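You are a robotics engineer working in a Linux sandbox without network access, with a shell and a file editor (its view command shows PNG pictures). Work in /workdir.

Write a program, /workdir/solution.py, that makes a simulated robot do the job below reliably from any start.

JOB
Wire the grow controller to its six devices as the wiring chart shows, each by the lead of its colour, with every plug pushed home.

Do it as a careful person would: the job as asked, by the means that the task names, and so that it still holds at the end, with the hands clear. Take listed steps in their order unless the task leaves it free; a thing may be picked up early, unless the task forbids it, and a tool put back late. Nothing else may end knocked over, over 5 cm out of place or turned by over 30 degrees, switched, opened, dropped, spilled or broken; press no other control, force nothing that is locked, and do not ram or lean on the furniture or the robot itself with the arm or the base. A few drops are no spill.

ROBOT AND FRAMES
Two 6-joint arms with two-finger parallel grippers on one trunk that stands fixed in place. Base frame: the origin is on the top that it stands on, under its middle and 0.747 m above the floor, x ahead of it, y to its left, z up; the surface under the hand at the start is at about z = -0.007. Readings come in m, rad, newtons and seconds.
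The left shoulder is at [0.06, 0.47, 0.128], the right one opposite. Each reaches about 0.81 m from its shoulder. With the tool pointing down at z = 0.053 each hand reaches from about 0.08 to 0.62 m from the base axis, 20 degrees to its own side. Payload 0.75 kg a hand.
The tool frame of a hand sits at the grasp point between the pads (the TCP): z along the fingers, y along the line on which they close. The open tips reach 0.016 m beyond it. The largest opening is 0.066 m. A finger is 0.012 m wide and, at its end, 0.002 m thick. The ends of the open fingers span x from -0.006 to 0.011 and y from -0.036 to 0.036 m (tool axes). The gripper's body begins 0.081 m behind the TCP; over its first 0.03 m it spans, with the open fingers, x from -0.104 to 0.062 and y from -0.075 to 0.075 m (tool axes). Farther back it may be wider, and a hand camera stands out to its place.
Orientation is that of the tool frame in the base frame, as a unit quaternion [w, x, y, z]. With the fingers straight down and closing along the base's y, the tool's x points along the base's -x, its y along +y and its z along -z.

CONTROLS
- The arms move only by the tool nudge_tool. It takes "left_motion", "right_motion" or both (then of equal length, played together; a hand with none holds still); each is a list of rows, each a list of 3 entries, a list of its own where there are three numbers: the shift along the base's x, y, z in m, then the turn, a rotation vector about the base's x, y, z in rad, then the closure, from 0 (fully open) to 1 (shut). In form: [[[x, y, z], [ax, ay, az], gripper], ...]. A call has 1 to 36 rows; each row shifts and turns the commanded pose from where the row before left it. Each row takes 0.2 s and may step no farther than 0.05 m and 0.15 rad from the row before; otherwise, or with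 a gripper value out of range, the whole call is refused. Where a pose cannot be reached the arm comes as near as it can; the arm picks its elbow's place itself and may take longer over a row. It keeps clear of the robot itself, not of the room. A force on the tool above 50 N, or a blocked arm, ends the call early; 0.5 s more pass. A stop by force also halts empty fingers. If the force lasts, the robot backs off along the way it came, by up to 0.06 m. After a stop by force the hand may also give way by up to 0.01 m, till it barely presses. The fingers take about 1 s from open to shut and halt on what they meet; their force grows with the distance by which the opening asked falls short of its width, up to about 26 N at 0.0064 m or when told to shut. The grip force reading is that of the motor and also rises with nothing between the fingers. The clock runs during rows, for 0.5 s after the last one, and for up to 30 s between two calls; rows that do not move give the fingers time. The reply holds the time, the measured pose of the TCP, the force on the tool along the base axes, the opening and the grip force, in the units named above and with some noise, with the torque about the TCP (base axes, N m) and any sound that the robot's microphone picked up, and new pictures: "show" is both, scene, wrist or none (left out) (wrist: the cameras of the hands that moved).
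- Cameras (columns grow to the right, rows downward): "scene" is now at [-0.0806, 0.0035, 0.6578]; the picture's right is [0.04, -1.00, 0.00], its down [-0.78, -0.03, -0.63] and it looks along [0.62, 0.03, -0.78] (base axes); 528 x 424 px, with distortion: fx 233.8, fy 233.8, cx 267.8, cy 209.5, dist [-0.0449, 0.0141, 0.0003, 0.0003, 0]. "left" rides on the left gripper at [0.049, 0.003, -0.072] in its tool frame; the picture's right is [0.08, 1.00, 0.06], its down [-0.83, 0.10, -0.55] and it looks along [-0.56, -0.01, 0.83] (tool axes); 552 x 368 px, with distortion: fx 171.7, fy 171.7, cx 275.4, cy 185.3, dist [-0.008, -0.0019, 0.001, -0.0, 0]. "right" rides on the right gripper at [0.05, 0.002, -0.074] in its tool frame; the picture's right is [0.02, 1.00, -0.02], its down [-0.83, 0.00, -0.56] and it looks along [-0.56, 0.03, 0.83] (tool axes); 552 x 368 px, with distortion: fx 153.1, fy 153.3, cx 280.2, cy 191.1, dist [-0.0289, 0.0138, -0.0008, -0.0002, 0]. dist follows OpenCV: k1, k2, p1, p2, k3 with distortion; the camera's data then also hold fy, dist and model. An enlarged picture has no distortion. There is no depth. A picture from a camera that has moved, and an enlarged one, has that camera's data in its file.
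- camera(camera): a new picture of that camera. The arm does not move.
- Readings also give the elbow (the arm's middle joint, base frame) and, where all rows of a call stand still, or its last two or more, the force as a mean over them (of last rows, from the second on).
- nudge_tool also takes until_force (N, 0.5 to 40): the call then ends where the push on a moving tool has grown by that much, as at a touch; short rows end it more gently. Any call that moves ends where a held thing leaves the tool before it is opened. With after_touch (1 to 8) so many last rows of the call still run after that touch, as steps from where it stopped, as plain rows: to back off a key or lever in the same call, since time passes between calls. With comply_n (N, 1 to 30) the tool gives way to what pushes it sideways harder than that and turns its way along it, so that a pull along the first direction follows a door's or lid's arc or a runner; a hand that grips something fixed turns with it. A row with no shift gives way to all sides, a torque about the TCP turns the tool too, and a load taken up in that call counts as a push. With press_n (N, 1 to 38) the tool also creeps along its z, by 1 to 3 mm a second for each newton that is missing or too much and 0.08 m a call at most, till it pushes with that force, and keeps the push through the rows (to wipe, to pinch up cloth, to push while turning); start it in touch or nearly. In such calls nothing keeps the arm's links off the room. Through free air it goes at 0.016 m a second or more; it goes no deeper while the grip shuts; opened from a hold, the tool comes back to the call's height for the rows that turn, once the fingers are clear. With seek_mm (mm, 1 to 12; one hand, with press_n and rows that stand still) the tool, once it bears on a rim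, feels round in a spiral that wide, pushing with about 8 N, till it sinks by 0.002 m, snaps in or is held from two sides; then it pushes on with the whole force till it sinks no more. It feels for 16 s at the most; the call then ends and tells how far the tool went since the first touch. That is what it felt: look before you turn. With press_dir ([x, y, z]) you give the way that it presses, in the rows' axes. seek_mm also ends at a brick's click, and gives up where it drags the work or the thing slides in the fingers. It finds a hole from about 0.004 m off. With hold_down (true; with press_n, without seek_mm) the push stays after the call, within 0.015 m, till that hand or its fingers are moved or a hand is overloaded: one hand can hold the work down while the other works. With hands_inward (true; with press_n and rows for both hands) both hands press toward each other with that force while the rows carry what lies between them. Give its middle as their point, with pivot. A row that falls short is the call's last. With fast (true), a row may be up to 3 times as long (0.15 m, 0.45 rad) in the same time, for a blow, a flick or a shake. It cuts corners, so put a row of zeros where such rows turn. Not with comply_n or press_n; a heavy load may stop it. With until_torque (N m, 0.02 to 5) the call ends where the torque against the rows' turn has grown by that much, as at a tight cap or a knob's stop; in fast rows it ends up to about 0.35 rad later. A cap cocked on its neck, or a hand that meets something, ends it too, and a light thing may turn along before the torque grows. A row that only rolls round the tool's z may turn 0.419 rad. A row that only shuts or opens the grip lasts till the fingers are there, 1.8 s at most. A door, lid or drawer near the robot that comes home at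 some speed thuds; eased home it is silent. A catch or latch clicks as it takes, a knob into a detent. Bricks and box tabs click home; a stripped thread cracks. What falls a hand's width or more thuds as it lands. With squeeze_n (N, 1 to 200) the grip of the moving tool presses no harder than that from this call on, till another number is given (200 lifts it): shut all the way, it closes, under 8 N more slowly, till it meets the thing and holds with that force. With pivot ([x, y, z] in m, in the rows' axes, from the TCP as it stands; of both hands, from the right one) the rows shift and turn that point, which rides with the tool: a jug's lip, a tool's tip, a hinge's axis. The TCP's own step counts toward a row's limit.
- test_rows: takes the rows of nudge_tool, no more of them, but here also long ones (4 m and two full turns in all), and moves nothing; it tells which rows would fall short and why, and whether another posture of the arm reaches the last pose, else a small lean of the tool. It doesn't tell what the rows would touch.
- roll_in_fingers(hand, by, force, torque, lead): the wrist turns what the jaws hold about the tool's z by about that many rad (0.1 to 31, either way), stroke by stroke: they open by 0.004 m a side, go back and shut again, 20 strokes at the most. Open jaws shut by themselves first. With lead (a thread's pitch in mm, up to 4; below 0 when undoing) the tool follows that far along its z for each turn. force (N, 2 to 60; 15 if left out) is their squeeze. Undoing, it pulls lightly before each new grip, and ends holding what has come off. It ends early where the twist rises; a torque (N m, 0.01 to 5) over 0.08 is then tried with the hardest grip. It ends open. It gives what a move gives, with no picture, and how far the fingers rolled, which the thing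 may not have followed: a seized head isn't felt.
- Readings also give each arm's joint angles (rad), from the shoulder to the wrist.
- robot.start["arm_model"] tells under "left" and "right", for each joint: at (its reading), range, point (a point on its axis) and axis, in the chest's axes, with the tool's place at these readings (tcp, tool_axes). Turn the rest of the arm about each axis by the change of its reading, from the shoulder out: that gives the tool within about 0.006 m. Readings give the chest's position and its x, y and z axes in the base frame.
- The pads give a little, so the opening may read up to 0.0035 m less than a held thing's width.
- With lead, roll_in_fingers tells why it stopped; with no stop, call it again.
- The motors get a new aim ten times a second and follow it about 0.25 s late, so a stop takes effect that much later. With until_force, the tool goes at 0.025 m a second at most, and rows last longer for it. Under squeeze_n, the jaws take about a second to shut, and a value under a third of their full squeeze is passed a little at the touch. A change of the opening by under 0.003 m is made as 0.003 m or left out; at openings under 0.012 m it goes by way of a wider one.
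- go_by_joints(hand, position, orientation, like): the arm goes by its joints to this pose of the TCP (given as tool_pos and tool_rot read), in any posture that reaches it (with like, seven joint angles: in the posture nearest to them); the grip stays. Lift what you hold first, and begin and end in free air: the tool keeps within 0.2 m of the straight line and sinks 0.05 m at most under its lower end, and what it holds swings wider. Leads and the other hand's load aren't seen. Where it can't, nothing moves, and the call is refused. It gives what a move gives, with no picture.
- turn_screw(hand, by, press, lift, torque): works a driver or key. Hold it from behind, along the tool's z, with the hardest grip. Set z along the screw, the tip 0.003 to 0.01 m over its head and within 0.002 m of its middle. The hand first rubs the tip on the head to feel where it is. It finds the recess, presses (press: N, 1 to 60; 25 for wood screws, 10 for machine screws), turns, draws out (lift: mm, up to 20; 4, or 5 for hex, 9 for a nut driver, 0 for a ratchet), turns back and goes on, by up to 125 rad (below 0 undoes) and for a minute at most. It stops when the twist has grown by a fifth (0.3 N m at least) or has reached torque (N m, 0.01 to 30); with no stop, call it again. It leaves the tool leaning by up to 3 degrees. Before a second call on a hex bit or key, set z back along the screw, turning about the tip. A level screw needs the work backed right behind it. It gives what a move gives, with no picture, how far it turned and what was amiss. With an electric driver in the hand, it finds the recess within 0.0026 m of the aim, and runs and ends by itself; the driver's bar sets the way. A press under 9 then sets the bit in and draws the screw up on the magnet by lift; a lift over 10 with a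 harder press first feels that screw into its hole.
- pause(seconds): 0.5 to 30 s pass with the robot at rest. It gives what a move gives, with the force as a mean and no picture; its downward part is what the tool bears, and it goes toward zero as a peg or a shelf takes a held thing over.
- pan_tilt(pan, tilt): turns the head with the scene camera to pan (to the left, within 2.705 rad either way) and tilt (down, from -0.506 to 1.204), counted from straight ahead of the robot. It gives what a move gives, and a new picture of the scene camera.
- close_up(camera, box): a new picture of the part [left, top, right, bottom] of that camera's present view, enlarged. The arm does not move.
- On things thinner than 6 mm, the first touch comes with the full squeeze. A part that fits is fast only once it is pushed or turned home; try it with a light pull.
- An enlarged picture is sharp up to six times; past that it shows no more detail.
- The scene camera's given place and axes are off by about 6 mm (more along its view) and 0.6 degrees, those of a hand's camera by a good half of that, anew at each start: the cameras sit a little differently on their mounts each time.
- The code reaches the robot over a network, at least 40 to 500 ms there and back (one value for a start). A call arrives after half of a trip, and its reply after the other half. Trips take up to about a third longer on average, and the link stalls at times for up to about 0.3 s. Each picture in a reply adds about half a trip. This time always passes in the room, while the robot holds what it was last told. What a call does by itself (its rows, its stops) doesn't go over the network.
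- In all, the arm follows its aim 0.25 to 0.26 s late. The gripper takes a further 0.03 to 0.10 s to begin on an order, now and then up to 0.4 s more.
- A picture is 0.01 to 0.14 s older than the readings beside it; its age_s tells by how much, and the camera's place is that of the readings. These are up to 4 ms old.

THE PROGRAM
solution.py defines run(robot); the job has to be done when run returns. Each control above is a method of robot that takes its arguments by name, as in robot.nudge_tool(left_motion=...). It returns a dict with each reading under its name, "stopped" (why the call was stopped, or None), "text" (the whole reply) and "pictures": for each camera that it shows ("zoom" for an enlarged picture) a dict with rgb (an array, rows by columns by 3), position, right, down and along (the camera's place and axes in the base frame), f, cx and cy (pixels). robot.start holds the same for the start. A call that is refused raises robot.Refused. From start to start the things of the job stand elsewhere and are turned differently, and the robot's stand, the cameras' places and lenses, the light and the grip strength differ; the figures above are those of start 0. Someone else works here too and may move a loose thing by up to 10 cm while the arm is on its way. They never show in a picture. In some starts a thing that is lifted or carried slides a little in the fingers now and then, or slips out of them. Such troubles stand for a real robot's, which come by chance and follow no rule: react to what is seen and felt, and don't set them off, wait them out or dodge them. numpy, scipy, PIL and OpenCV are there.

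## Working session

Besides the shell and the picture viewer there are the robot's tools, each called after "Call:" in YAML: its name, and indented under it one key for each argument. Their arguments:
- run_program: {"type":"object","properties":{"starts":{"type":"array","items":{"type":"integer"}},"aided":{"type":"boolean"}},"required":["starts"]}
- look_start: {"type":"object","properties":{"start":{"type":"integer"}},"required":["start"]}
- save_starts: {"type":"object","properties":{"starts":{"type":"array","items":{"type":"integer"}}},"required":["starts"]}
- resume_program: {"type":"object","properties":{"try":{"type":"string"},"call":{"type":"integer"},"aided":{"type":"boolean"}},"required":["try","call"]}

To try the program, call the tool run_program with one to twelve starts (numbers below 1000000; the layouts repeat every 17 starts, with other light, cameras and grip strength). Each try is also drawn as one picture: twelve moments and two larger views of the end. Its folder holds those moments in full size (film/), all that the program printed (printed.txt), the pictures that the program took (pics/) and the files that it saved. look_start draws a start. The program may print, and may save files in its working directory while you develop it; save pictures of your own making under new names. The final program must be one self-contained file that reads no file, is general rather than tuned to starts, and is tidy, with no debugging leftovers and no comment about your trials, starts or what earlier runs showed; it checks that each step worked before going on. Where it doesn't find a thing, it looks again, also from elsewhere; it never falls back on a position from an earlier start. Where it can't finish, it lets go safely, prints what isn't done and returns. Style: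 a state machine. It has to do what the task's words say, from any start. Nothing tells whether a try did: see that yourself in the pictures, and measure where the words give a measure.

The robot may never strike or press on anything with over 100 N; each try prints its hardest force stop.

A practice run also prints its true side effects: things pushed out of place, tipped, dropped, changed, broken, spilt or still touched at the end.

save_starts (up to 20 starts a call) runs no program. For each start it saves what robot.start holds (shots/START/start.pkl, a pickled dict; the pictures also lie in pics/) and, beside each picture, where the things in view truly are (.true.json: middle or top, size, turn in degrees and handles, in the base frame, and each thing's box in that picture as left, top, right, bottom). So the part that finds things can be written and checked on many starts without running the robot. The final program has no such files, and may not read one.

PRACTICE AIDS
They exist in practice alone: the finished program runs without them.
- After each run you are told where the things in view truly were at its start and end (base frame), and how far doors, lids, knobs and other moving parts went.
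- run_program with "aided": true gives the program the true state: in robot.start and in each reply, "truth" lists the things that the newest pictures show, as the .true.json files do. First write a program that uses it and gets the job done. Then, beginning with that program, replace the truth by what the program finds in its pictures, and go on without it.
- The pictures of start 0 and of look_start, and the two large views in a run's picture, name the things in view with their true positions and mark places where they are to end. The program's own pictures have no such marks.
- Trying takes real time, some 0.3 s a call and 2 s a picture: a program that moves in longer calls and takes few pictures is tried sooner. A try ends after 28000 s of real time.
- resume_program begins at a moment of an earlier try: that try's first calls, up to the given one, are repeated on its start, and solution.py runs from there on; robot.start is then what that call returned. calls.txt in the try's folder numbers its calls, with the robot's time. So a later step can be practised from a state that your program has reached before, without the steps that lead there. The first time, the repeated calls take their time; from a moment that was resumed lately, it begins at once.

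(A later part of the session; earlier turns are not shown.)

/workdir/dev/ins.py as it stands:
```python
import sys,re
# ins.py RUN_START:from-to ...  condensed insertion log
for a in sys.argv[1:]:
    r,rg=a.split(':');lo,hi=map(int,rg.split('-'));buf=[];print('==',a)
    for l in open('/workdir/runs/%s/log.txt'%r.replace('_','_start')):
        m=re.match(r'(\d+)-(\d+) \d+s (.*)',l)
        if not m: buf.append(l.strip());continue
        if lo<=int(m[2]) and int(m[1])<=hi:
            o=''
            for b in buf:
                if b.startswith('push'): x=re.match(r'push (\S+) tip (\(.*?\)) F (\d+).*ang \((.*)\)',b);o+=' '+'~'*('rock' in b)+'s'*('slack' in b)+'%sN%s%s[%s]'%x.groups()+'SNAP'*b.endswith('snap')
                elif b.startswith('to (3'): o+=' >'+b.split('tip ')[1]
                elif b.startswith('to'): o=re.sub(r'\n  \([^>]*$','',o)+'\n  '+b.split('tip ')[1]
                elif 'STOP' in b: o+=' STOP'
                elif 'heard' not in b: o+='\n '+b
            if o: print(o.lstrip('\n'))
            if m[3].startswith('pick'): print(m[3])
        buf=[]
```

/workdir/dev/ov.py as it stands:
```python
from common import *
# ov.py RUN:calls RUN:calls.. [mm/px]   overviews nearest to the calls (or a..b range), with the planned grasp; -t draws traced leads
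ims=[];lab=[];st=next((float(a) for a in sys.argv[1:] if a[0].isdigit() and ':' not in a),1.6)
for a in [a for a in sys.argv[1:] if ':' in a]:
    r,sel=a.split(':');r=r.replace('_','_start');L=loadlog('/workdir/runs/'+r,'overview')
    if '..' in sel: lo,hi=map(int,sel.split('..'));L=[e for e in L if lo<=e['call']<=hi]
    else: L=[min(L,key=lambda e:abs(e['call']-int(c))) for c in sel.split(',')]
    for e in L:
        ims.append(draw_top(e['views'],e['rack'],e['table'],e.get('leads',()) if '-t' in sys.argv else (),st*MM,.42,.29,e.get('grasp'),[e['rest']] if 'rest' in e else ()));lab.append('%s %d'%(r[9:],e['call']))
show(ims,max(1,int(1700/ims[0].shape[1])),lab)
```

Call:
run_program:
  starts: [47,48,49,50,68,53,54,55,56,57,61,62]

```text
start 47: the program ran to its end; ended at 1076 s after 590 calls; force stops 0; side effects: none; picture: runs/024_start47/film.png
truly, at the start (base frame, m): red lead middle [0.141, 0.174, -0.001]; red plug middle [0.238, 0.203, 0.003], turned -88.0 degrees; red plug middle [0.24, 0.155, 0.003], turned -88.0 degrees; blue lead middle [0.181, -0.025, 0.001]; blue plug middle [0.287, -0.014, 0.003], turned -85.0 degrees; blue plug middle [0.264, -0.081, 0.003], turned -108.0 degrees; yellow lead middle [0.04, 0.192, -0.001]; yellow plug middle [0.073, 0.281, 0.003], turned -41.0 degrees; yellow plug middle [0.143, 0.239, 0.003], turned -63.0 degrees; black lead middle [0.134, -0.206, -0.001]; black plug middle [0.237, -0.234, 0.003], turned -104.0 degrees; black plug middle [0.204, -0.262, 0.003], turned -112.0 degrees; white lead middle [0.159, 0.014, -0.001]; white plug middle [0.227, 0.071, 0.003], turned -65.0 degrees; white plug middle [0.252, 0.071, 0.003], turned -45.0 degrees; green lead middle [0.21, -0.162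, -0.001]
truly, at the end (base frame, m): red lead middle [0.17, 0.131, 0.007]; red plug middle [0.219, 0.228, 0.003], turned -81.0 degrees; red plug middle [0.291, 0.097, 0.034], turned -79.0 degrees; blue lead middle [0.173, 0.18, 0.024]; blue plug middle [0.234, 0.138, 0.008], turned 46.0 degrees; blue plug middle [0.249, 0.288, 0.034], turned 104.0 degrees; yellow lead middle [0.193, 0.117, 0.016]; yellow plug middle [0.267, 0.206, 0.034], turned -79.0 degrees; yellow plug middle [0.297, 0.066, 0.034], turned -80.0 degrees; black lead middle [0.134, -0.206, -0.001]; black plug middle [0.237, -0.234, 0.003], turned -104.0 degrees; black plug middle [0.204, -0.262, 0.003], turned -112.0 degrees; white lead middle [0.226, -0.117, 0.009]; white plug middle [0.214, 0.036, 0.003], turned -25.0 degrees; white plug middle [0.356, -0.189, 0.034], turned -79.0 degrees; green lead middle [0.21, -0.162, -0.001]
Not done: the red lead is not home in its device
Not done: the blue lead is not home in the controller
Not done: the green lead is not home in the controller
Not done: the green lead is not home in its device
Not done: the black lead is not home in the controller
Not done: the black lead is not home in its device
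Not done: the white lead is not home in the controller
home 5 troubles 14 calls 590

start 48: the program ran to its end; ended at 1145 s after 598 calls; force stops 0; side effects: none; picture: runs/024_start48/film.png
truly, at the start (base frame, m): red lead middle [0.162, 0.187, 0.002]; red plug middle [0.254, 0.175, 0.005], turned -112.0 degrees; red plug middle [0.257, 0.15, 0.004], turned -99.0 degrees; blue lead middle [0.214, -0.03, 0.0]; blue plug middle [0.301, 0.0, 0.004], turned -84.0 degrees; blue plug middle [0.317, -0.02, 0.004], turned -77.0 degrees; yellow lead middle [0.153, 0.211, 0.003]; yellow plug middle [0.176, 0.305, 0.004], turned -33.0 degrees; yellow plug middle [0.27, 0.242, 0.004], turned -68.0 degrees; black lead middle [0.273, -0.234, 0.0]; black plug middle [0.341, -0.157, 0.004], turned -63.0 degrees; black plug middle [0.386, -0.253, 0.004], turned -89.0 degrees; white lead middle [0.232, 0.08, 0.0]; white plug middle [0.328, 0.114, 0.004], turned -85.0 degrees; white plug middle [0.332, 0.069, 0.004], turned -83.0 degrees; green lead middle [0.197, -0.127, 0.0]
truly, at the end (base frame, m): red lead middle [0.269, 0.222, 0.035]; red plug middle [0.297, 0.371, 0.034], turned -76.0 degrees; red plug middle [0.35, 0.098, 0.034], turned 100.0 degrees; blue lead middle [0.245, 0.194, 0.022]; blue plug middle [0.311, 0.293, 0.034], turned -79.0 degrees; blue plug middle [0.344, 0.127, 0.034], turned -79.0 degrees; yellow lead middle [0.271, 0.149, 0.026]; yellow plug middle [0.328, 0.21, 0.034], turned -80.0 degrees; yellow plug middle [0.356, 0.068, 0.034], turned -81.0 degrees; black lead middle [0.288, -0.076, 0.016]; black plug middle [0.373, -0.021, 0.034], turned -79.0 degrees; black plug middle [0.389, -0.104, 0.034], turned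 -78.0 degrees; white lead middle [0.309, -0.089, 0.021]; white plug middle [0.364, 0.038, 0.034], turned -78.0 degrees; white plug middle [0.406, -0.187, 0.034], turned -80.0 degrees; green lead middle [0.342, -0.139, 0.023]
home 12 troubles 3 calls 598

start 49: the program ran to its end; ended at 882 s after 542 calls; force stops 0; side effects: none; picture: runs/024_start49/film.png
truly, at the start (base frame, m): red lead middle [0.209, 0.123, 0.001]; red plug middle [0.308, 0.162, 0.005], turned -91.0 degrees; red plug middle [0.299, 0.055, 0.005], turned -113.0 degrees; blue lead middle [0.113, -0.159, 0.004]; blue plug middle [0.165, -0.062, 0.005], turned -36.0 degrees; blue plug middle [0.211, -0.148, 0.005], turned -44.0 degrees; yellow lead middle [0.226, 0.295, 0.001]; yellow plug middle [0.331, 0.255, 0.005], turned -121.0 degrees; yellow plug middle [0.274, 0.22, 0.005], turned -121.0 degrees; black lead middle [0.128, -0.273, 0.001]; black plug middle [0.223, -0.287, 0.005], turned -107.0 degrees; black plug middle [0.217, -0.313, 0.005], turned -109.0 degrees; white lead middle [0.205, 0.041, 0.001]; white plug middle [0.312, -0.017, 0.005], turned -134.0 degrees; white plug middle [0.248, -0.021, 0.005], turned -116.0 degrees; green lead middle [0.156, -0.185, 0.006]
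truly, at the end (base frame, m): red lead middle [0.293, 0.126, 0.022]; red plug middle [0.366, 0.258, 0.033], turned -95.0 degrees; red plug middle [0.33, -0.02, 0.034], turned -98.0 degrees; blue lead middle [0.259, 0.108, 0.021]; blue plug middle [0.354, 0.179, 0.034], turned -96.0 degrees; blue plug middle [0.334, 0.01, 0.034], turned -99.0 degrees; yellow lead middle [0.245, 0.033, 0.016]; yellow plug middle [0.345, 0.095, 0.034], turned -97.0 degrees; yellow plug middle [0.326, -0.049, 0.034], turned -98.0 degrees; black lead middle [0.215, -0.17, 0.016]; black plug middle [0.314, -0.137, 0.034], turned -96.0 degrees; black plug middle [0.303, -0.222, 0.034], turned -97.0 degrees; white lead middle [0.231, -0.185, 0.023]; white plug middle [0.324, -0.079, 0.034], turned -97.0 degrees; white plug middle [0.292, -0.307, 0.034], turned -98.0 degrees; green lead middle [0.247, -0.24, 0.025]
home 12 troubles 2 calls 542

start 50: the program ran to its end; ended at 1090 s after 599 calls; force stops 0; side effects: none; picture: runs/024_start50/film.png
truly, at the start (base frame, m): red lead middle [0.152, 0.158, -0.005]; red plug middle [0.256, 0.185, -0.002], turned -84.0 degrees; red plug middle [0.242, 0.135, -0.002], turned -84.0 degrees; blue lead middle [0.237, -0.033, -0.006]; blue plug middle [0.309, 0.019, -0.002], turned -75.0 degrees; blue plug middle [0.34, -0.003, -0.002], turned -65.0 degrees; yellow lead middle [0.151, 0.317, -0.006]; yellow plug middle [0.251, 0.334, -0.002], turned -105.0 degrees; yellow plug middle [0.243, 0.29, -0.002], turned -86.0 degrees; black lead middle [0.247, -0.286, -0.006]; black plug middle [0.302, -0.187, -0.002], turned -43.0 degrees; black plug middle [0.345, -0.271, -0.002], turned -51.0 degrees; white lead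 middle [0.251, 0.128, -0.006]; white plug middle [0.351, 0.142, -0.002], turned -96.0 degrees; white plug middle [0.347, 0.094, -0.002], turned -96.0 degrees; green lead middle [0.298, -0.171, -0.006]
truly, at the end (base frame, m): red lead middle [0.309, 0.227, 0.009]; red plug middle [0.342, 0.374, 0.027], turned -80.0 degrees; red plug middle [0.383, 0.098, 0.026], turned -83.0 degrees; blue lead middle [0.278, 0.199, 0.01]; blue plug middle [0.353, 0.295, 0.027], turned -80.0 degrees; blue plug middle [0.379, 0.128, 0.028], turned -84.0 degrees; yellow lead middle [0.288, 0.124, 0.011]; yellow plug middle [0.366, 0.212, 0.027], turned -84.0 degrees; yellow plug middle [0.388, 0.068, 0.027], turned -82.0 degrees; black lead middle [0.314, -0.077, 0.01]; black plug middle [0.401, -0.021, 0.028], turned -80.0 degrees; black plug middle [0.413, -0.106, 0.027], turned -79.0 degrees; white lead middle [0.359, -0.061, 0.024]; white plug middle [0.427, -0.188, 0.027], turned 97.0 degrees; white plug middle [0.349, 0.113, 0.024], turned 116.0 degrees; green lead middle [0.365, -0.137, 0.015]
Not done: the white lead is not home in the controller
home 11 troubles 11 calls 599

start 68: the program ran to its end; ended at 963 s after 556 calls; force stops 0; side effects: none; picture: runs/024_start68/film.png
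truly, at the start (base frame, m): red lead middle [0.209, 0.209, -0.004]; red plug middle [0.289, 0.205, 0.0], turned -125.0 degrees; red plug middle [0.312, 0.165, 0.0], turned -105.0 degrees; blue lead middle [0.286, -0.074, -0.003]; blue plug middle [0.393, -0.014, 0.0], turned -69.0 degrees; blue plug middle [0.367, -0.122, 0.0], turned -94.0 degrees; yellow lead middle [0.248, 0.367, -0.004]; yellow plug middle [0.338, 0.302, 0.0], turned -139.0 degrees; yellow plug middle [0.289, 0.294, 0.0], turned -126.0 degrees; black lead middle [0.358, -0.284, -0.004]; black plug middle [0.441, -0.217, 0.0], turned -62.0 degrees; black plug middle [0.433, -0.248, 0.0], turned -37.0 degrees; white lead middle [0.296, 0.056, -0.004]; white plug middle [0.388, 0.079, 0.0], turned -100.0 degrees; white plug middle [0.399, 0.031, 0.0], turned -89.0 degrees; green lead middle [0.328, -0.122, -0.004]
truly, at the end (base frame, m): red lead middle [0.362, 0.186, 0.022]; red plug middle [0.405, 0.331, 0.029], turned -83.0 degrees; red plug middle [0.434, 0.054, 0.03], turned -86.0 degrees; blue lead middle [0.334, 0.156, 0.012]; blue plug middle [0.412, 0.251, 0.03], turned -83.0 degrees; blue plug middle [0.431, 0.083, 0.029], turned -85.0 degrees; yellow lead middle [0.342, 0.077, 0.011]; yellow plug middle [0.422, 0.167, 0.03], turned -84.0 degrees; yellow plug middle [0.437, 0.023, 0.029], turned -85.0 degrees; black lead middle [0.362, -0.121, 0.008]; black plug middle [0.447, -0.066, 0.03], turned -83.0 degrees; black plug middle [0.456, -0.151, 0.03], turned -83.0 degrees; white lead middle [0.377, -0.129, 0.019]; white plug middle [0.443, -0.006, 0.029], turned -84.0 degrees; white plug middle [0.466, -0.235, 0.03], turned -85.0 degrees; green lead middle [0.405, -0.181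, 0.019]
home 12 troubles 0 calls 556

start 53: the program ran to its end; ended at 1120 s after 627 calls; force stops 0; side effects: none; picture: runs/024_start53/film.png
truly, at the start (base frame, m): red lead middle [0.19, 0.185, -0.002]; red plug middle [0.293, 0.164, 0.002], turned -126.0 degrees; red plug middle [0.271, 0.148, 0.002], turned -91.0 degrees; blue lead middle [0.214, 0.028, -0.002]; blue plug middle [0.323, 0.005, 0.002], turned -112.0 degrees; blue plug middle [0.278, -0.041, 0.002], turned -119.0 degrees; yellow lead middle [0.17, 0.283, -0.002]; yellow plug middle [0.275, 0.339, 0.002], turned -67.0 degrees; yellow plug middle [0.254, 0.258, 0.002], turned -72.0 degrees; black lead middle [0.136, -0.188, -0.002]; black plug middle [0.236, -0.179, 0.002], turned -97.0 degrees; black plug middle [0.229, -0.226, 0.002], turned -98.0 degrees; white lead middle [0.211, 0.087, -0.001]; white plug middle [0.324, 0.118, 0.002], turned -60.0 degrees; white plug middle [0.28, 0.108, 0.002], turned -75.0 degrees; green lead middle [0.196, -0.156, -0.001]
truly, at the end (base frame, m): red lead middle [0.279, 0.218, 0.019]; red plug middle [0.325, 0.361, 0.032], turned -85.0 degrees; red plug middle [0.349, 0.085, 0.033], turned -86.0 degrees; blue lead middle [0.25, 0.191, 0.014]; blue plug middle [0.332, 0.281, 0.033], turned -85.0 degrees; blue plug middle [0.346, 0.116, 0.032], turned -84.0 degrees; yellow lead middle [0.311, 0.094, 0.047]; yellow plug middle [0.339, 0.197, 0.032], turned -87.0 degrees; yellow plug middle [0.352, 0.053, 0.032], turned -85.0 degrees; black lead middle [0.317, -0.044, 0.018]; black plug middle [0.36, -0.044, 0.033], turned -82.0 degrees; black plug middle [0.367, -0.123, 0.032], turned -81.0 degrees; white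 lead middle [0.351, -0.07, 0.035]; white plug middle [0.377, -0.206, 0.033], turned -86.0 degrees; white plug middle [0.355, 0.021, 0.033], turned -85.0 degrees; green lead middle [0.316, -0.154, 0.018]
home 12 troubles 6 calls 627

start 54: the program ran to its end; ended at 1449 s after 733 calls; force stops 0; side effects: none; picture: runs/024_start54/film.png
truly, at the start (base frame, m): red lead middle [0.225, 0.113, 0.003]; red plug middle [0.326, 0.11, 0.006], turned -105.0 degrees; red plug middle [0.311, 0.062, 0.006], turned -107.0 degrees; blue lead middle [0.218, -0.123, 0.002]; blue plug middle [0.321, -0.122, 0.006], turned -104.0 degrees; blue plug middle [0.307, -0.147, 0.006], turned -84.0 degrees; yellow lead middle [0.342, 0.243, 0.002]; yellow plug middle [0.345, 0.16, 0.006], turned -179.0 degrees; yellow plug middle [0.365, 0.14, 0.006], turned -163.0 degrees; black lead middle [0.165, -0.27, 0.003]; black plug middle [0.268, -0.311, 0.006], turned -122.0 degrees; black plug middle [0.216, -0.345, 0.006], turned -118.0 degrees; white lead middle [0.18, 0.066, 0.003]; white plug middle [0.269, 0.029, 0.006], turned -129.0 degrees; white plug middle [0.248, -0.016, 0.006], turned -127.0 degrees; green lead middle [0.187, -0.211, 0.002]
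truly, at the end (base frame, m): red lead middle [0.325, 0.111, 0.022]; red plug middle [0.408, 0.236, 0.036], turned -98.0 degrees; red plug middle [0.355, -0.037, 0.035], turned -103.0 degrees; blue lead middle [0.292, 0.079, 0.018]; blue plug middle [0.391, 0.159, 0.035], turned -102.0 degrees; blue plug middle [0.361, -0.008, 0.036], turned -100.0 degrees; yellow lead middle [0.275, 0.024, 0.018]; yellow plug middle [0.377, 0.075, 0.036], turned -100.0 degrees; yellow plug middle [0.349, -0.067, 0.035], turned -101.0 degrees; black lead middle [0.232, -0.179, 0.018]; black plug middle [0.332, -0.157, 0.036], turned -100.0 degrees; black plug middle [0.316, -0.24, 0.035], turned -99.0 degrees; white lead middle [0.249, -0.193, 0.017]; white plug middle [0.346, -0.098, 0.036], turned -100.0 degrees; white plug middle [0.3, -0.322, 0.036], turned -101.0 degrees; green lead middle [0.261, -0.254, 0.028]
home 12 troubles 2 calls 733

start 55: the program ran to its end; ended at 1530 s after 788 calls; force stops 3, the hardest at 57 N; side effects: none; picture: runs/024_start55/film.png
truly, at the start (base frame, m): red lead middle [0.163, 0.157, -0.004]; red plug middle [0.252, 0.193, 0.0], turned -93.0 degrees; red plug middle [0.265, 0.104, 0.0], turned -112.0 degrees; blue lead middle [0.098, 0.055, -0.004]; blue plug middle [0.189, 0.014, 0.0], turned -128.0 degrees; blue plug middle [0.16, -0.024, 0.0], turned -128.0 degrees; yellow lead middle [0.183, 0.308, -0.004]; yellow plug middle [0.293, 0.287, 0.0], turned -102.0 degrees; yellow plug middle [0.229, 0.22, 0.0], turned -132.0 degrees; black lead middle [0.068, -0.277, -0.004]; black plug middle [0.154, -0.227, 0.0], turned -76.0 degrees; black plug middle [0.172, -0.292, 0.0], turned -86.0 degrees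; white lead middle [0.095, 0.086, -0.002]; white plug middle [0.204, 0.114, 0.0], turned -86.0 degrees; white plug middle [0.165, 0.1, 0.003], turned -44.0 degrees; green lead middle [0.103, -0.153, -0.004]
truly, at the end (base frame, m): red lead middle [0.256, 0.211, 0.019]; red plug middle [0.342, 0.335, 0.03], turned -103.0 degrees; red plug middle [0.278, 0.063, 0.03], turned -104.0 degrees; blue lead middle [0.228, 0.167, 0.036]; blue plug middle [0.285, 0.092, 0.029], turned 75.0 degrees; blue plug middle [0.321, 0.257, 0.029], turned 80.0 degrees; yellow lead middle [0.2, 0.126, 0.012]; yellow plug middle [0.305, 0.175, 0.03], turned -104.0 degrees; yellow plug middle [0.271, 0.034, 0.029], turned -105.0 degrees; black lead middle [0.149, -0.074, 0.012]; black plug middle [0.251, -0.054, 0.029], turned -103.0 degrees; black plug middle [0.23, -0.137, 0.03], turned -103.0 degrees; white lead middle [0.028, 0.104, -0.004]; white plug middle [0.125, 0.139, 0.0], turned -84.0 degrees; white plug middle [0.127, 0.068, 0.0], turned -97.0 degrees; green lead middle [0.174, -0.148, 0.022]
Not done: the white lead is not home in the controller
Not done: the white lead is not home in its device
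home 10 troubles 3 calls 788

start 56: the program ran to its end; ended at 1046 s after 642 calls; force stops 0; side effects: none; picture: runs/024_start56/film.png
truly, at the start (base frame, m): red lead middle [0.231, 0.031, -0.004]; red plug middle [0.287, 0.12, -0.002], turned -45.0 degrees; red plug middle [0.322, 0.07, -0.002], turned -51.0 degrees; blue lead middle [0.217, -0.09, -0.006]; blue plug middle [0.332, -0.063, -0.002], turned -86.0 degrees; blue plug middle [0.276, -0.181, -0.002], turned -138.0 degrees; yellow lead middle [0.294, 0.228, -0.006]; yellow plug middle [0.355, 0.159, -0.002], turned -161.0 degrees; yellow plug middle [0.324, 0.126, -0.002], turned -153.0 degrees; black lead middle [0.134, -0.246, -0.006]; black plug middle [0.23, -0.299, -0.002], turned -146.0 degrees; black plug middle [0.177, -0.322, -0.002], turned -140.0 degrees; white lead middle [0.254, -0.003, -0.006]; white plug middle [0.359, 0.003, -0.002], turned -116.0 degrees; white plug middle [0.339, -0.04, -0.002], turned -116.0 degrees; green lead middle [0.156, -0.172, -0.006]
truly, at the end (base frame, m): red lead middle [0.309, 0.161, 0.006]; red plug middle [0.428, 0.218, 0.028], turned -100.0 degrees; red plug middle [0.336, 0.027, 0.0], turned -142.0 degrees; blue lead middle [0.309, 0.073, 0.011]; blue plug middle [0.411, 0.14, 0.028], turned -98.0 degrees; blue plug middle [0.381, -0.025, 0.028], turned -102.0 degrees; yellow lead middle [0.295, 0.004, 0.008]; yellow plug middle [0.397, 0.057, 0.027], turned -101.0 degrees; yellow plug middle [0.37, -0.086, 0.028], turned -101.0 degrees; black lead middle [0.252, -0.214, 0.01]; black plug middle [0.353, -0.175, 0.028], turned -101.0 degrees; black plug middle [0.337, -0.258, 0.028], turned -99.0 degrees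; white lead middle [0.267, -0.219, 0.017]; white plug middle [0.366, -0.117, 0.028], turned -99.0 degrees; white plug middle [0.323, -0.341, 0.028], turned -102.0 degrees; green lead middle [0.281, -0.273, 0.017]
Not done: the red lead is not home in the controller
home 11 troubles 4 calls 642

start 57: the program ran to its end; ended at 1053 s after 556 calls; force stops 2, the hardest at 50 N; side effects: none; picture: runs/024_start57/film.png
truly, at the start (base frame, m): red lead middle [0.055, 0.152, 0.004]; red plug middle [0.164, 0.167, 0.007], turned -85.0 degrees; red plug middle [0.134, 0.092, 0.007], turned -106.0 degrees; blue lead middle [0.084, -0.084, 0.003]; blue plug middle [0.172, -0.074, 0.007], turned -107.0 degrees; blue plug middle [0.189, -0.097, 0.007], turned -83.0 degrees; yellow lead middle [0.177, 0.311, 0.004]; yellow plug middle [0.249, 0.295, 0.007], turned -64.0 degrees; yellow plug middle [0.282, 0.308, 0.007], turned -107.0 degrees; black lead middle [0.08, -0.283, 0.003]; black plug middle [0.15, -0.236, 0.007], turned -91.0 degrees; black plug middle [0.199, -0.305, 0.007], turned -93.0 degrees; white lead middle [0.134, 0.098, 0.003]; white plug middle [0.257, 0.088, 0.007], turned -109.0 degrees; white plug middle [0.187, 0.025, 0.007], turned -111.0 degrees; green lead middle [0.118, -0.227, 0.004]
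truly, at the end (base frame, m): red lead middle [0.233, 0.168, 0.024]; red plug middle [0.312, 0.296, 0.038], turned -98.0 degrees; red plug middle [0.269, 0.022, 0.038], turned -99.0 degrees; blue lead middle [0.198, 0.151, 0.021]; blue plug middle [0.299, 0.217, 0.037], turned -98.0 degrees; blue plug middle [0.273, 0.053, 0.038], turned -100.0 degrees; yellow lead middle [0.185, 0.077, 0.019]; yellow plug middle [0.286, 0.133, 0.038], turned -98.0 degrees; yellow plug middle [0.264, -0.009, 0.037], turned -101.0 degrees; black lead middle [0.149, -0.13, 0.019]; black plug middle [0.249, -0.103, 0.038], turned -99.0 degrees; black plug middle [0.237, -0.183, 0.037], turned -99.0 degrees; white lead middle [0.166, -0.145, 0.02]; white plug middle [0.261, -0.041, 0.037], turned -99.0 degrees; white plug middle [0.225, -0.267, 0.037], turned -99.0 degrees; green lead middle [0.178, -0.202, 0.026]
home 12 troubles 1 calls 556

start 61: the program ran to its end; ended at 1002 s after 575 calls; force stops 3, the hardest at 66 N; side effects: none; picture: runs/024_start61/film.png
truly, at the start (base frame, m): red lead middle [0.164, 0.092, -0.004]; red plug middle [0.248, 0.129, 0.0], turned -93.0 degrees; red plug middle [0.272, 0.051, 0.0], turned -102.0 degrees; blue lead middle [0.12, -0.086, -0.004]; blue plug middle [0.215, -0.054, 0.0], turned -85.0 degrees; blue plug middle [0.22, -0.102, 0.0], turned -85.0 degrees; yellow lead middle [0.226, 0.202, -0.004]; yellow plug middle [0.309, 0.263, 0.0], turned -67.0 degrees; yellow plug middle [0.332, 0.186, 0.0], turned -87.0 degrees; black lead middle [0.142, -0.257, -0.003]; black plug middle [0.211, -0.305, 0.0], turned -135.0 degrees; black plug middle [0.207, -0.342, 0.0], turned -144.0 degrees; white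 lead middle [0.178, -0.008, -0.004]; white plug middle [0.292, -0.001, 0.0], turned -93.0 degrees; white plug middle [0.256, -0.03, 0.0], turned -81.0 degrees; green lead middle [0.123, -0.164, -0.004]
truly, at the end (base frame, m): red lead middle [0.296, 0.134, 0.019]; red plug middle [0.381, 0.258, 0.03], turned -102.0 degrees; red plug middle [0.322, -0.015, 0.03], turned -103.0 degrees; blue lead middle [0.259, 0.119, 0.016]; blue plug middle [0.363, 0.18, 0.031], turned -102.0 degrees; blue plug middle [0.328, 0.016, 0.031], turned -105.0 degrees; yellow lead middle [0.242, 0.046, 0.012]; yellow plug middle [0.346, 0.097, 0.03], turned -103.0 degrees; yellow plug middle [0.315, -0.045, 0.03], turned -103.0 degrees; black lead middle [0.196, -0.153, 0.013]; black plug middle [0.296, -0.134, 0.03], turned -102.0 degrees; black plug middle [0.278, -0.216, 0.03], turned -103.0 degrees; white lead middle [0.208, -0.172, 0.021]; white plug middle [0.311, -0.075, 0.031], turned -101.0 degrees; white plug middle [0.26, -0.299, 0.03], turned -103.0 degrees; green lead middle [0.221, -0.229, 0.028]
home 12 troubles 2 calls 575

start 62: the program ran to its end; ended at 1062 s after 580 calls; force stops 0; side effects: none; picture: runs/024_start62/film.png
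truly, at the start (base frame, m): red lead middle [0.181, 0.212, -0.005]; red plug middle [0.281, 0.225, -0.001], turned -96.0 degrees; red plug middle [0.276, 0.178, -0.001], turned -96.0 degrees; blue lead middle [0.185, -0.049, -0.005]; blue plug middle [0.273, 0.011, -0.001], turned -66.0 degrees; blue plug middle [0.275, -0.033, -0.001], turned -61.0 degrees; yellow lead middle [0.112, 0.278, -0.005]; yellow plug middle [0.177, 0.357, -0.001], turned -60.0 degrees; yellow plug middle [0.219, 0.289, -0.001], turned -59.0 degrees; black lead middle [0.114, -0.157, -0.004]; black plug middle [0.191, -0.067, -0.001], turned -75.0 degrees; black plug middle [0.217, -0.217, -0.001], turned -88.0 degrees; white lead middle [0.196, 0.119, -0.005]; white plug middle [0.278, 0.134, -0.001], turned -105.0 degrees; white plug middle [0.304, 0.12, -0.001], turned -73.0 degrees; green lead middle [0.245, -0.148, -0.004]
truly, at the end (base frame, m): red lead middle [0.258, 0.237, 0.016]; red plug middle [0.298, 0.382, 0.029], turned -82.0 degrees; red plug middle [0.332, 0.105, 0.028], turned -85.0 degrees; blue lead middle [0.234, 0.195, 0.01]; blue plug middle [0.306, 0.302, 0.028], turned -81.0 degrees; blue plug middle [0.328, 0.135, 0.028], turned -83.0 degrees; yellow lead middle [0.24, 0.154, 0.011]; yellow plug middle [0.318, 0.219, 0.028], turned -84.0 degrees; yellow plug middle [0.336, 0.075, 0.028], turned -84.0 degrees; black lead middle [0.259, -0.07, 0.009]; black plug middle [0.347, -0.015, 0.028], turned -84.0 degrees; black plug middle [0.357, -0.099, 0.028], turned -82.0 degrees; white lead middle [0.279, -0.077, 0.012]; white plug middle [0.342, 0.045, 0.029], turned -82.0 degrees; white plug middle [0.369, -0.183, 0.028], turned -84.0 degrees; green lead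 middle [0.307, -0.13, 0.023]
home 12 troubles 3 calls 580
```

```bash
cd /workdir && cp -r src old/src_024 && python dev/sum.py 024 | cut -c1-190
```

```text
== 024_start47 L13 HOME 5 calls 590 real 1887 sim 1074.4 picks 21 clear 0 snaps 5
56 L whi1>10 (58 30) h32 c3.1 DRAW: w5.3
71 L red0>6 (42 163) h-10 c0.1: w-1.2 !STOP !carry@79 left arm was stopped: stop lay(60 178)
116 L red0>6 (55 176) h32 c0.5: w-1.2 !STOP !carry@124 left arm was stopped: stop lay(60 179)
134 L red0>6 (58 179) h7 c1.6: w-1.2 !STOP !carry@142 left arm was stopped: stop lay(65 184)
152 L red0>6 (59 184) h4 c2.3: w-1.2 !STOP !carry@160 left arm was stopped: stop lay(55 184)
170 L red0>6 (59 185) h-0 c3.3: w-1.2 !STOP !carry@178 left arm was stopped: stop lay(65 189)
188 L red0>6 (58 190) h1 c3.6: w-1.2 !STOP !carry@196 left arm was stopped: stop lay(55 190)
236 L whi0>3 (98 -26) h66 c0.1: w-1.2...> !press_home@258 white plug does not go hom back_off lay(79 -37)
272 L whi0>3 (87 -43) h42 c0.5: w-1.2...> !press_home@293 white plug does not go hom back_off lay(84 -43)
307 L whi0>3 (92 -48) h43 c1.4: w-1.2.> !press_home@326 white plug does not go hom~ back_off lay(95 -43)
341 L whi0>3 (102 -49) h45 c1.9: w-1.2..> !press_home@360 white plug does not go hom back_off lay(107 -49)
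374 L whi0>3 (110 -51) h46 c2.1: w-1.2.> !press_home@394 white plug does not go hom back_off lay(113 -49)
513 L blu1>0 (38 -2) h-48 c4.2: !pick@520 did not get blue plug alon w-8.2
528 L blu1>0 (38 -3) h-47 c5.2: !pick@535 did not get blue plug alon w-7.6
543 L blu1>0 (37 -5) h-46 c5.2: w-1.2..>~~~~~~~~ !press_home@576 blue plug does not go home back_off lay(55 97)
== 024_start48 L14 HOME 12 calls 598 real 1935 sim 1142.3 picks 19 clear 2 snaps 12
239 R bla1>9 (97 -244) h-60 c0.1: w-1.0 !carry@250 black plug has slid in fin lay(119 -234)
260 R bla1>9 (85 -216) h-40 c3.1 DRAW: w4.8
275 R bla1>9 (105 -198) h-42 c1.6: w-1.2 !carry@286 black plug has slid in fin lay(132 -193)
344 R whi1>10 (59 28) h-15 c0.1: w-1.4...>.>.>~ 14N/12.3!
390 R whi0>3 (114 -77) h59 c3.1 DRAW: w4.8
433 L yel1>2 (65 203) h27 c0.1: w-1.0...>...>~ 12N/8.6
473 L yel0>8 (110 290) h93 c0.1: w-1.2.>..>.> 12N/8.9
515 L red0>6 (173 10) h-102 c1.2: w-1.2..>.>~ 8N/6.4! !STOP !let_go@544 left arm was stopped: stop shake_off
554 L red1>1 (217 54) h-114 c0.1: w-1.2.>...>...> 10N/8.4
== 024_start49 L15 HOME 12 calls 542 real 2343 sim 880.8 picks 15 clear 1 snaps 12
73 R bla0>5 (83 -234) h-10 c0.2: w-1.4...>~~ !press_home@98 black plug does not go hom~~~ back_off lay(58 -181)
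115 R bla0>5 (63 -183) h-4 c0.1: w-1.1 !carry@126 black plug has slid in fin lay(61 -183)
136 R bla0>5 (60 -183) h-8 c1.3: w-1.1...>..>~~~ 12N/8.3
209 R gre0>4 (62 -115) h9 c0.1: w-1.4.>...> 14N/12.6
246 R gre1>11 (89 -210) h-31 c0.4: w-1.4.>~ 14N/12.4!
278 R whi1>10 (95 33) h-18 c0.1: w-1.4...> 14N/16.5!
339 L yel1>2 (98 275) h-23 c0.1: w-1.4.>...> 14N/11.2
377 L yel0>8 (76 239) h66 c0.1: w-1.1...> 14N/8.9!
474 L blu0>7 (172 -44) h3 c0.4: w-1.4...>~~ 14N/9.5!
== 024_start50 L16 HOME 11 calls 599 real 1788 sim 1087.7 picks 26 clear 3 snaps 11
88 L red1>1 (147 97) h-18 c0.1: w-1.2...>.>~ 8N/8.3!
204 L blu1>0 (108 -6) h-71 c0.1: w-1.6...>...>~~ 12N/6.6
274 R gre1>11 (48 -243) h-30 c0.1: w-1.2...> 14N/12.5!
336 R bla1>9 (103 -253) h-56 c0.1: w-1.2..>.>..>~ 8N/7.0
395 R whi1>10 (72 2) h-41 c0.1: w-1.2..>~ 14N/14.0!
427 L whi0>3 (25 64) h74 c19.1 VIA: !approach@429 white not where seen
437 L whi0>3 (25 64) h74 c21.1 VIA: !approach@439 white not where seen
447 R whi0>3 (25 64) h74 c22.0 DRAW: !approach@449 white not where seen
457 L whi0>3 (25 64) h74 c23.1 VIA: !approach@459 white not where seen
467 R whi0>3 (25 64) h74 c23.9 DRAW: !approach@469 white not where seen
509 L yel0>8 (119 237) h56 c0.1: w-1.2...>~ 8N/6.8!
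539 R whi0>3 (25 65) h84 c21.5 DRAW: !approach@541 white not where seen
549 R whi0>3 (25 65) h83 c23.5 DRAW: !approach@551 white not where seen
559 R whi0>3 (25 65) h83 c25.5 DRAW: !approach@561 white not where seen
569 R whi0>3 (25 65) h83 c27.5 DRAW: !approach@571 white not where seen
579 R whi0>3 (25 65) h84 c30.3 DRAW: !approach@581 white not where seen
589 R whi0>3 (25 65) h83 c31.5 DRAW: !approach@591 white not where seen
== 024_start53 L2 HOME 12 calls 627 real 2111 sim 1118.3 picks 24 clear 3 snaps 12
56 L yel1>2 (93 228) h13 c0.1: w-1.5...>.> 10N/8.2
92 L yel0>8 (78 259) h70 c0.1: w-1.1.>..>...>.>.> 12N/8.6
243 R bla0>5 (134 -263) h-117 c0.1: w-1.1.>~~~~ 14N/14.9!
278 R bla1>9 (311 -378) h-8 c0.1: !approach@280 black not where seen
287 R bla1>9 (311 -378) h-7 c1.6: !approach@289 black not where seen
296 R bla1>9 (311 -378) h-7 c2.6: !approach@298 black not where seen
305 R bla1>9 (311 -378) h-8 c4.4: !approach@307 black not where seen
314 R bla1>9 (311 -378) h-8 c4.5 DRAW: !approach@316 black not where seen
324 L bla1>9 (311 -378) h-8 c4.8 DRAW: w12.9
356 R whi1>10 (39 82) h21 c0.1: !approach@358 white not where seen
366 L whi1>10 (83 74) h6 c4.9 DRAW: w3.8
410 L whi0>3 (182 19) h142 c1.8: w-1.1..>.>..> 14N/12.8!
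455 L red1>1 (86 117) h-7 c0.1: w-1.1...> 8N/8.6!
484 L red0>6 (59 132) h6 c3.1 DRAW: w3.8
499 L red0>6 (85 134) h19 c1.1: w-1.1...>...> 10N/7.8
565 L blu1>0 (134 14) h-85 c0.1: w-1.1..> 8N/7.9!
593 R bla1>9 (160 -128) h-67 c0.1: w-1.1..>~~ 14N/13.0!
== 024_start54 L3 HOME 12 calls 733 real 2410 sim 1446.0 picks 22 clear 1 snaps 12
54 L red0>6 (68 184) h-4 c0.1: w-1.4.>~ 8N/7.4!
132 R whi1>10 (139 54) h-84 c0.1: w-1.0..>...> 14N/12.5!
172 R whi0>3 (85 -43) h25 c3.8 DRAW: w2.6
217 L yel1>2 (60 238) h-84 c3.8 DRAW: w2.6
249 L blu0>7 (61 17) h30 c0.1: w-1.0.>~~ !press_home@270 blue plug does not go home~ back_off lay(72 17)
285 L blu0>7 (86 22) h-11 c0.3: w-1.5...>.>...>.>..>...>.>~~~ 12N/6.8
360 L blu1>0 (77 -59) h-91 c0.1: w-1.0.>~ !press_home@380 blue plug does not go home back_off lay(108 51)
424 L yel1>2 (72 279) h-59 c3.9 DRAW: w3.5
439 L yel1>2 (117 346) h-59 c3.9 DRAW: w3.5
503 R gre0>4 (152 -142) h30 c0.1: w-1.2...>.>~~ 14N/13.1!
543 R bla0>5 (138 -216) h10 c0.1: w-1.5...>..>~ 14N/8.1
583 R bla1>9 (111 -263) h-63 c0.1: w-1.5..>.>.>~ 8N/7.2
642 R yel1>2 (192 120) h1 c0.3: w-1.3...>..>..>~ 14N/8.4!
690 L yel0>8 (145 -56) h-105 c0.4: w-1.5.>.>..>~ 12N/7.6
== 024_start55 L4 HOME 10 calls 788 real 2311 sim 1526.8 picks 31 clear 7 snaps 10
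185 R bla0>5 (68 -265) h27 c0.1: w-1.5...>...>...>.>~~~ 12N/7.7
241 R bla1>9 (69 -250) h-50 c0.1: w-1.2.>~~~ 14N/8.4!
303 R gre1>11 (50 -202) h-37 c0.1: w-1.2.> 14N/12.6!
351 L whi1>10 (156 86) h48 c3.5 DRAW: w3.5
383 L blu0>7 (142 70) h-32 c0.4: w-1.5..>~~~~~~~~ !STOP !press_home@417 blue plug does not go home~~~~~~~~ back_off lay(122 226)
456 L blu1>0 (143 285) h44 c0.1: w-1.2.>~ 8N/6.8!
484 L blu0>7 (124 250) h49 c1.8: w-1.5.>.>~ 14N/8.4
555 L yel1>2 (165 179) h-22 c0.1: w-0.5 !STOP !carry@564 left arm was stopped: stop !STOP !lay_down@566 left arm was stopped: stop put_back
576 L yel1>2 (161 171) h-19 c1.6: w-1.5...>~ 8N/7.3!
== 024_start56 L5 HOME 11 calls 642 real 1760 sim 1045.0 picks 28 clear 2 snaps 12
180 R whi1>10 (53 55) h-15 c0.1: w-1.5..>.> 10N/12.4
362 L red1>1 (69 148) h-52 c3.2 DRAW: w3.0
377 L red1>1 (93 177) h-55 c3.3 DRAW: w3.3
392 L red1>1 (106 200) h-58 c3.4 DRAW: w2.6
407 L red1>1 (125 229) h-65 c3.4 DRAW: w5.2
422 L red1>1 (134 239) h-73 c3.5 VIA: w-1.5 lay(66 117) !thud@433
439 L red1>1 (45 141) h-52 c2.9 VIA: !approach@441 red not where seen
449 L blu0>7 (120 -27) h-21 c2.2: !pick@456 did not get blue plug alon w-5.2
520 L red1>1 (45 140) h-50 c4.9 VIA: !approach@522 red not where seen
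530 L red1>1 (45 140) h-50 c5.6 DRAW: !STOP !STOP !pop@538 !draw@538 left arm was stopped: stop w3.7 !UNSEATED {6}
== 024_start57 L6 HOME 12 calls 556 real 1745 sim 1050.7 picks 17 clear 3 snaps 12
90 L yel1>2 (43 331) h-8 c0.1: w-1.1..>.>~ 12N/8.3
127 L yel0>8 (25 -25) h-4 c0.1: w-1.4..>~~~ 14N/15.5!
160 L red0>6 (136 172) h31 c0.1: w-1.4.>..>...>~ 12N/8.9
205 L red1>1 (115 76) h-69 c0.1: w-1.4...>...> 10N/8.5
271 L blu1>0 (110 -25) h-88 c0.3: w-1.1.>~~~~~~~~ !STOP !STOP !press_home@303 blue plug does not go home~~~~~ back_off lay(103 70)
456 R bla1>9 (52 -271) h-53 c4.1 DRAW: w3.5
== 024_start61 L10 HOME 12 calls 575 real 1812 sim 1000.8 picks 20 clear 5 snaps 12
191 R gre1>11 (30 -72) h36 c3.4 DRAW: w3.6
206 R gre1>11 (29 -111) h27 c0.4: w-1.1.>~~~~~ !STOP~~ !STOP~ !STOP !press_home@238 green plug does not go hom~~~~ back_off lay(61 -121)
314 L whi0>3 (86 -24) h57 c0.1: w-1.1 !carry@325 white plug has slid in fin lay(115 -104)
== 024_start62 L11 HOME 12 calls 580 real 1749 sim 1060.5 picks 23 clear 2 snaps 13
264 L blu0>7 (134 4) h32 c0.1: w-1.1.>..>.> 12N/8.4
359 L gre1>11 (32 -13) h-7 c6.0 DRAW: !STOP !pop@367 w3.7 !UNSEATED {4}
375 L gre1>11 (66 -18) h-32 c3.1 DRAW: w3.7
390 L gre1>11 (77 -37) h-12 c3.2 DRAW: w4.6
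434 L bla0>5 (114 109) h73 c0.1: !approach@436 black not where seen
444 L bla0>5 (115 109) h73 c1.6: !approach@446 black not where seen
454 L bla0>5 (114 109) h72 c2.7: !approach@456 black not where seen
464 L bla0>5 (114 109) h73 c3.5 DRAW: w2.3
507 L gre1>11 (56 34) h17 c3.5 DRAW: w3.0
== 024_start68 L0 HOME 12 calls 556 real 1664 sim 961.2 picks 16 clear 2 snaps 12
149 R gre0>4 (39 -95) h-28 c0.1: w-1.3..> 14N/13.6!
180 R gre1>11 (46 -152) h-25 c0.1: w-1.3.> 14N/12.4!
210 R bla0>5 (36 -221) h18 c3.8 DRAW: w2.5
225 R bla0>5 (96 -240) h26 c1.4: w-1.3..>.>.>.>..>...>~ 10N/7.9
288 R bla1>9 (56 -245) h-39 c1.8: w-1.1.>..>~ 14N/9.3
326 R whi1>10 (98 34) h24 c0.1: w-1.3.>~ 14N/12.2!
387 L yel1>2 (131 299) h-42 c0.1: w-1.3.>.>~~~ 14N/7.7!
427 L yel0>8 (109 256) h62 c0.1: w-1.3.>.> 14N/9.6
496 L red0>6 (76 242) h38 c3.4 DRAW: w3.9
511 L red0>6 (89 250) h49 c0.1: w-1.3..>...>.>~ 12N/7.4
```

```bash
cd /workdir && cat > dev/stat.py <<'E'
import sys,re,glob,collections,numpy as np
# insertion statistics
R=[]
for d in [g for a in sys.argv[1:] for g in sorted(glob.glob('/workdir/runs/%s*'%a))]:
    cur=None;sock=None
    for l in open(d+'/log.txt'):
        m=re.search(r'choose>\w+ (\w) \w+>(\d+)',l)
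        if m: sock=int(m[2]);side=m[1]
        if 'carry>enter' in l: cur=dict(d=d[-2:],sock=sock,side=side,runs=0,tries=0,slack=False,rock=0,rock2=0,force=None,ph=0);R.append(cur)
        elif cur is None: continue
        elif l.startswith('    to (3'): cur['tries']+=1
        elif l.startswith('    to'): cur['runs']+=1
        elif l.startswith('    push'):
            cur['slack']|='slack' in l;cur['rock2' if cur['ph'] else 'rock']+='rock' in l
            if l.rstrip().endswith('snap'): cur['force']=float(l.split()[1])
        elif 'enter>press_home' in l: cur['ph']=1
        elif re.search(r'(press_home|enter)>',l): cur=None
def rep(n,S): print('%-12s n%3d tries %.2f first-try %.0f%% runs/try %.1f rock(enter) %.0f%% rock(press) %.0f%% fail %d force %.1f'%(n,len(S),np.mean([r['tries'] for r in S]),100*np.mean([r['tries']==1 for r in S]),sum(r['runs'] for r in S)/sum(r['tries'] for r in S),100*np.mean([r['rock']>0 for r in S]),100*np.mean([r['rock2']>0 for r in S]),sum(r['force'] is None for r in S),np.mean([r['force'] for r in S if r['force']]))) if S else 0
for s in(0,1):
    for thin in(0,1): rep(('anch','slack')[s]+(' thick',' thin')[thin],[r for r in R if r['slack']==s and(r['sock'] in(3,4,10,11))==thin])
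E
python dev/stat.py 024; python dev/stat.py 019; grep -h STOP runs/024*/log.txt | sed 's/.*STOP//; s/[0-9]\+/N/g' | cut -c1-100 | sort | uniq -c; python dev/ins.py 024_47:236-300 024_47:543-580 024_49:73-98 024_54:249-270 024_54:360-380| cut -c1-420
```

```text
anch thick   n 49 tries 1.41 first-try 82% runs/try 2.0 rock(enter) 53% rock(press) 10% fail 2 force 10.9
anch thin    n 24 tries 1.17 first-try 88% runs/try 1.8 rock(enter) 8% rock(press) 21% fail 1 force 12.4
slack thick  n 49 tries 1.63 first-try 61% runs/try 1.9 rock(enter) 47% rock(press) 18% fail 4 force 11.1
slack thin   n 25 tries 1.16 first-try 88% runs/try 2.0 rock(enter) 0% rock(press) 32% fail 5 force 12.8
anch thick   n 46 tries 1.63 first-try 80% runs/try 1.8 rock(enter) 0% rock(press) 0% fail 4 force 12.7
anch thin    n 26 tries 1.46 first-try 85% runs/try 2.0 rock(enter) 0% rock(press) 0% fail 7 force 14.0
      7  stopped in row N (left hand): the arm was blocked (upper arm on something outside); the commanded p
      5  stopped in row N (left hand): the force on the tool passed its limit at N N (the readings are from 
      3  stopped in row N (left hand): the held thing left the tool; the commanded pose is now the measured 
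      3  stopped in row N (right hand): the force on the tool passed its limit at N N (the readings are from
== 024_47:236-300
pick>carry  w-1.2 touch -4.3 table -3.9 held mid (3.1 -0.0 9.8) tilt 19.9 yaw 0.0 sc 0.95
 held mid (3.6 0.1 9.8) tilt 22.7 yaw -0.2 sc 0.45 near 0.45 far 0.46 d0.8 w 12.7 tip (-35.6 -0.6 28.3)
 held mid (3.5 0.1 10.0) tilt 21.9 yaw -0.4 sc 0.43 near 0.43 far 0.45 d0.6 w 12.7 tip (-14.2 0.4 1.2)
  (-4.6 0.4 -0.1) >(1.5 0.3 0.1) s3N(3.3 0.0 0.6)4[-0.4 -0.6] s6N(6.4 -0.3 1.8)9[-1.0 -1.1]
 s8N(7.9 -0.4 2.4)13[-1.5 -1.4] s10N(10.2 -0.6 2.9)15[-2.2 -1.5] s12N(13.8 -0.5 4.6)17[-3.3 -2.1] s14N(19.2 -0.3 6.3)20[-4.8 -2.4] 0N(19.1 -1.1 6.1)12[-4.8 -2.5]
 -4N(19.3 -0.0 3.8)19[0.3 -0.1] -8N(-2.4 -1.6 -0.4)14[2.7 -0.2] 0N(-2.6 -0.4 -0.9)5[2.7 -0.2]
pick>carry  w-1.2 touch -4.3 table -3.9 held mid (2.3 -0.0 10.2) tilt 20.1 yaw 0.0 sc 0.91
 held mid (2.0 0.1 10.3) tilt 25.3 yaw -1.0 sc 0.43 near 0.43 far 0.35 d5.7 w 12.7 tip (-34.5 -2.3 29.6)
 held mid (1.9 0.1 10.2) tilt 24.2 yaw -1.1 sc 0.39 near 0.39 far 0.35 d1.8 w 12.7 tip (-14.1 0.5 0.9)
  (-4.2 0.7 0.2) >(2.6 0.3 0.4) s3N(5.1 -0.3 1.5)7[-0.8 -0.5]
 s8N(8.0 -0.8 2.7)13[-1.7 -0.8] s10N(10.6 -1.1 2.9)19[-2.5 -1.3] s12N(14.9 -0.9 3.3)21[-3.7 -1.8] s14N(21.0 -0.3 5.4)22[-5.3 -1.8] 0N(20.8 -0.7 5.5)6[-5.3 -1.7]
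 -4N(20.9 -0.3 2.5)19[0.2 -0.1] -8N(-1.3 -1.5 -2.9)12[2.3 -0.4] 0N(-0.9 -1.3 -2.7)9[2.2 -0.1]
== 024_47:543-580
pick>carry  w-1.2 touch 5.4 table -3.9 held mid (12.3 0.0 13.2) tilt 21.3 yaw 0.0 sc 0.85
 held mid (13.4 0.5 13.8) tilt 23.4 yaw -2.2 sc 0.69 near 0.69 far 0.73 d2.3 w 12.7 tip (-35.1 0.1 32.5)
 held mid (13.1 0.4 13.6) tilt 27.6 yaw -1.7 sc 0.64 near 0.64 far 0.64 d0.9 w 12.5 tip (-13.9 -1.5 -1.1)
  (-4.1 0.4 -0.2) >(1.0 -0.7 -0.6) 3N(2.2 -0.5 -0.0)9[-0.1 -0.0] 6N(4.4 -0.7 0.7)15[-0.5 -0.3]
 8N(5.7 -0.4 1.3)21[-0.7 -0.5] 10N(7.4 -0.4 1.4)19[-0.7 -0.7] 12N(7.5 -0.5 1.4)23[-0.7 -1.1] 14N(7.5 -0.4 1.4)31[-0.7 -1.2] ~14N(7.6 -0.2 1.5)28[-1.0 -0.1] ~14N(7.6 -0.6 1.5)27[-1.0 -2.4] ~14N(7.7 -0.4 1.4)33[0.9 -1.5] ~14N(7.9 -0.4 2.0)29[-2.6 -1.1] 17N(8.0 -0.5 1.9)35[-1.9 -1.7] ~17N(7.7 -0.0 1.7)38[-1.6 0.8] ~17N(7.5 -1.1 1.9)33[-1.4 -4.6] ~17N(7.5 -0.6 1.3)34[2.4 -1.7] ~17N(8.2 -0.8 2.2)36[-4.4 -1.5] 20N(8.0 -0.6
 -4N(7.4 -0.7 0.9)17[0.4 0.6] -8N(-7.3 -0.7 -2.9)15[2.1 0.6] 0N(-7.4 0.1 -3.3)9[2.3 0.7]
== 024_49:73-98
pick>carry  w-1.4 touch -0.4 table -0.4 held mid (2.9 0.0 11.0) tilt 20.4 yaw -0.0 sc 0.76
 held mid (2.6 -0.1 11.4) tilt 19.4 yaw 0.2 sc 0.55 near 0.55 far 0.59 d2.6 w 11.6 tip (-33.6 -1.3 25.3)
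 held mid (2.9 -0.0 11.8) tilt 18.3 yaw 0.4 sc 0.50 near 0.50 far 0.59 d3.3 w 11.6 tip (-15.3 0.7 0.2)
  (-4.8 -0.2 -0.5) >(0.5 0.8 -0.2) s3N(1.0 1.2 -0.5)18[0.1 0.4] s6N(1.0 1.3 -0.3)14[0.0 0.3] s8N(3.1 0.8 0.2)23[-0.4 0.8] ~8N(4.1 0.9 0.1)18[-0.4 2.3]
 s8N(4.3 0.9 0.1)22[-0.5 2.2] s10N(5.6 0.8 0.6)23[-1.0 2.8] s12N(8.6 1.1 1.8)21[-1.9 3.5] s14N(13.2 1.6 3.3)25[-3.2 4.5] ~14N(13.5 1.4 3.0)35[-1.4 2.7] 0N(13.7 1.0 2.8)9[-1.4 2.6]
== 024_54:249-270
pick>carry  w-1.0 touch 2.4 table 2.2 held mid (2.8 -0.0 10.5) tilt 20.2 yaw 0.0 sc 0.69
 held mid (-1.4 0.2 11.1) tilt 24.6 yaw -0.9 sc 0.36 near 0.36 far 0.47 d5.1 w 12.2 tip (-28.1 -1.3 36.8)
 held mid (-1.3 0.2 11.1) tilt 25.2 yaw -1.0 sc 0.31 near 0.31 far 0.38 d3.0 w 12.2 tip (-15.8 2.0 -1.0)
  (-4.2 0.5 -0.1) >(2.2 -0.3 -0.7) 3N(4.2 1.1 0.2)18[-0.1 0.3]
 8N(4.1 0.8 0.1)26[-0.1 0.0] 10N(4.1 0.7 0.1)31[-0.1 0.0] 12N(4.7 0.8 0.5)32[-0.3 -0.3] 14N(5.8 0.2 1.0)35[-0.4 -0.9] ~14N(8.6 0.9 3.7)35[-0.9 1.3] ~14N(14.5 -0.5 5.0)19[-1.2 -3.1] 0N(14.0 -0.3 4.7)6[-1.0 -2.9]
== 024_54:360-380
pick>carry  w-1.0 touch 1.7 table 1.9 held mid (3.0 -0.0 10.3) tilt 20.1 yaw 0.0 sc 0.72
 held mid (-1.1 0.1 10.9) tilt 25.1 yaw -0.9 sc 0.40 near 0.40 far 0.41 d5.0 w 12.2 tip (-28.1 0.8 34.5)
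 held mid (-1.0 0.2 11.0) tilt 25.2 yaw -1.3 sc 0.31 near 0.31 far 0.42 d8.7 w 12.2 tip (-17.1 1.7 -0.6)
  (-4.4 -0.2 0.2) >(3.5 -0.0 0.3) s3N(5.8 0.9 0.3)14[0.1 0.2]
 s8N(5.9 0.5 0.4)35[0.1 0.2] s10N(6.7 0.3 1.8)29[-0.4 -0.1] s12N(7.9 0.3 2.8)35[-0.9 -0.3] s14N(12.0 0.2 5.8)32[-2.2 -1.0] ~14N(17.8 0.8 9.7)40[-2.1 0.3] 0N(17.5 0.7 10.0)5[-2.1 0.5]
```

```bash
cd /workdir && python dev/ov.py 024_47:56,71,116,134,206,236,513,590 024_50:395,427 024_56:362,377,422,439,530,642 -t 2.0
```

```text
(no output)
```

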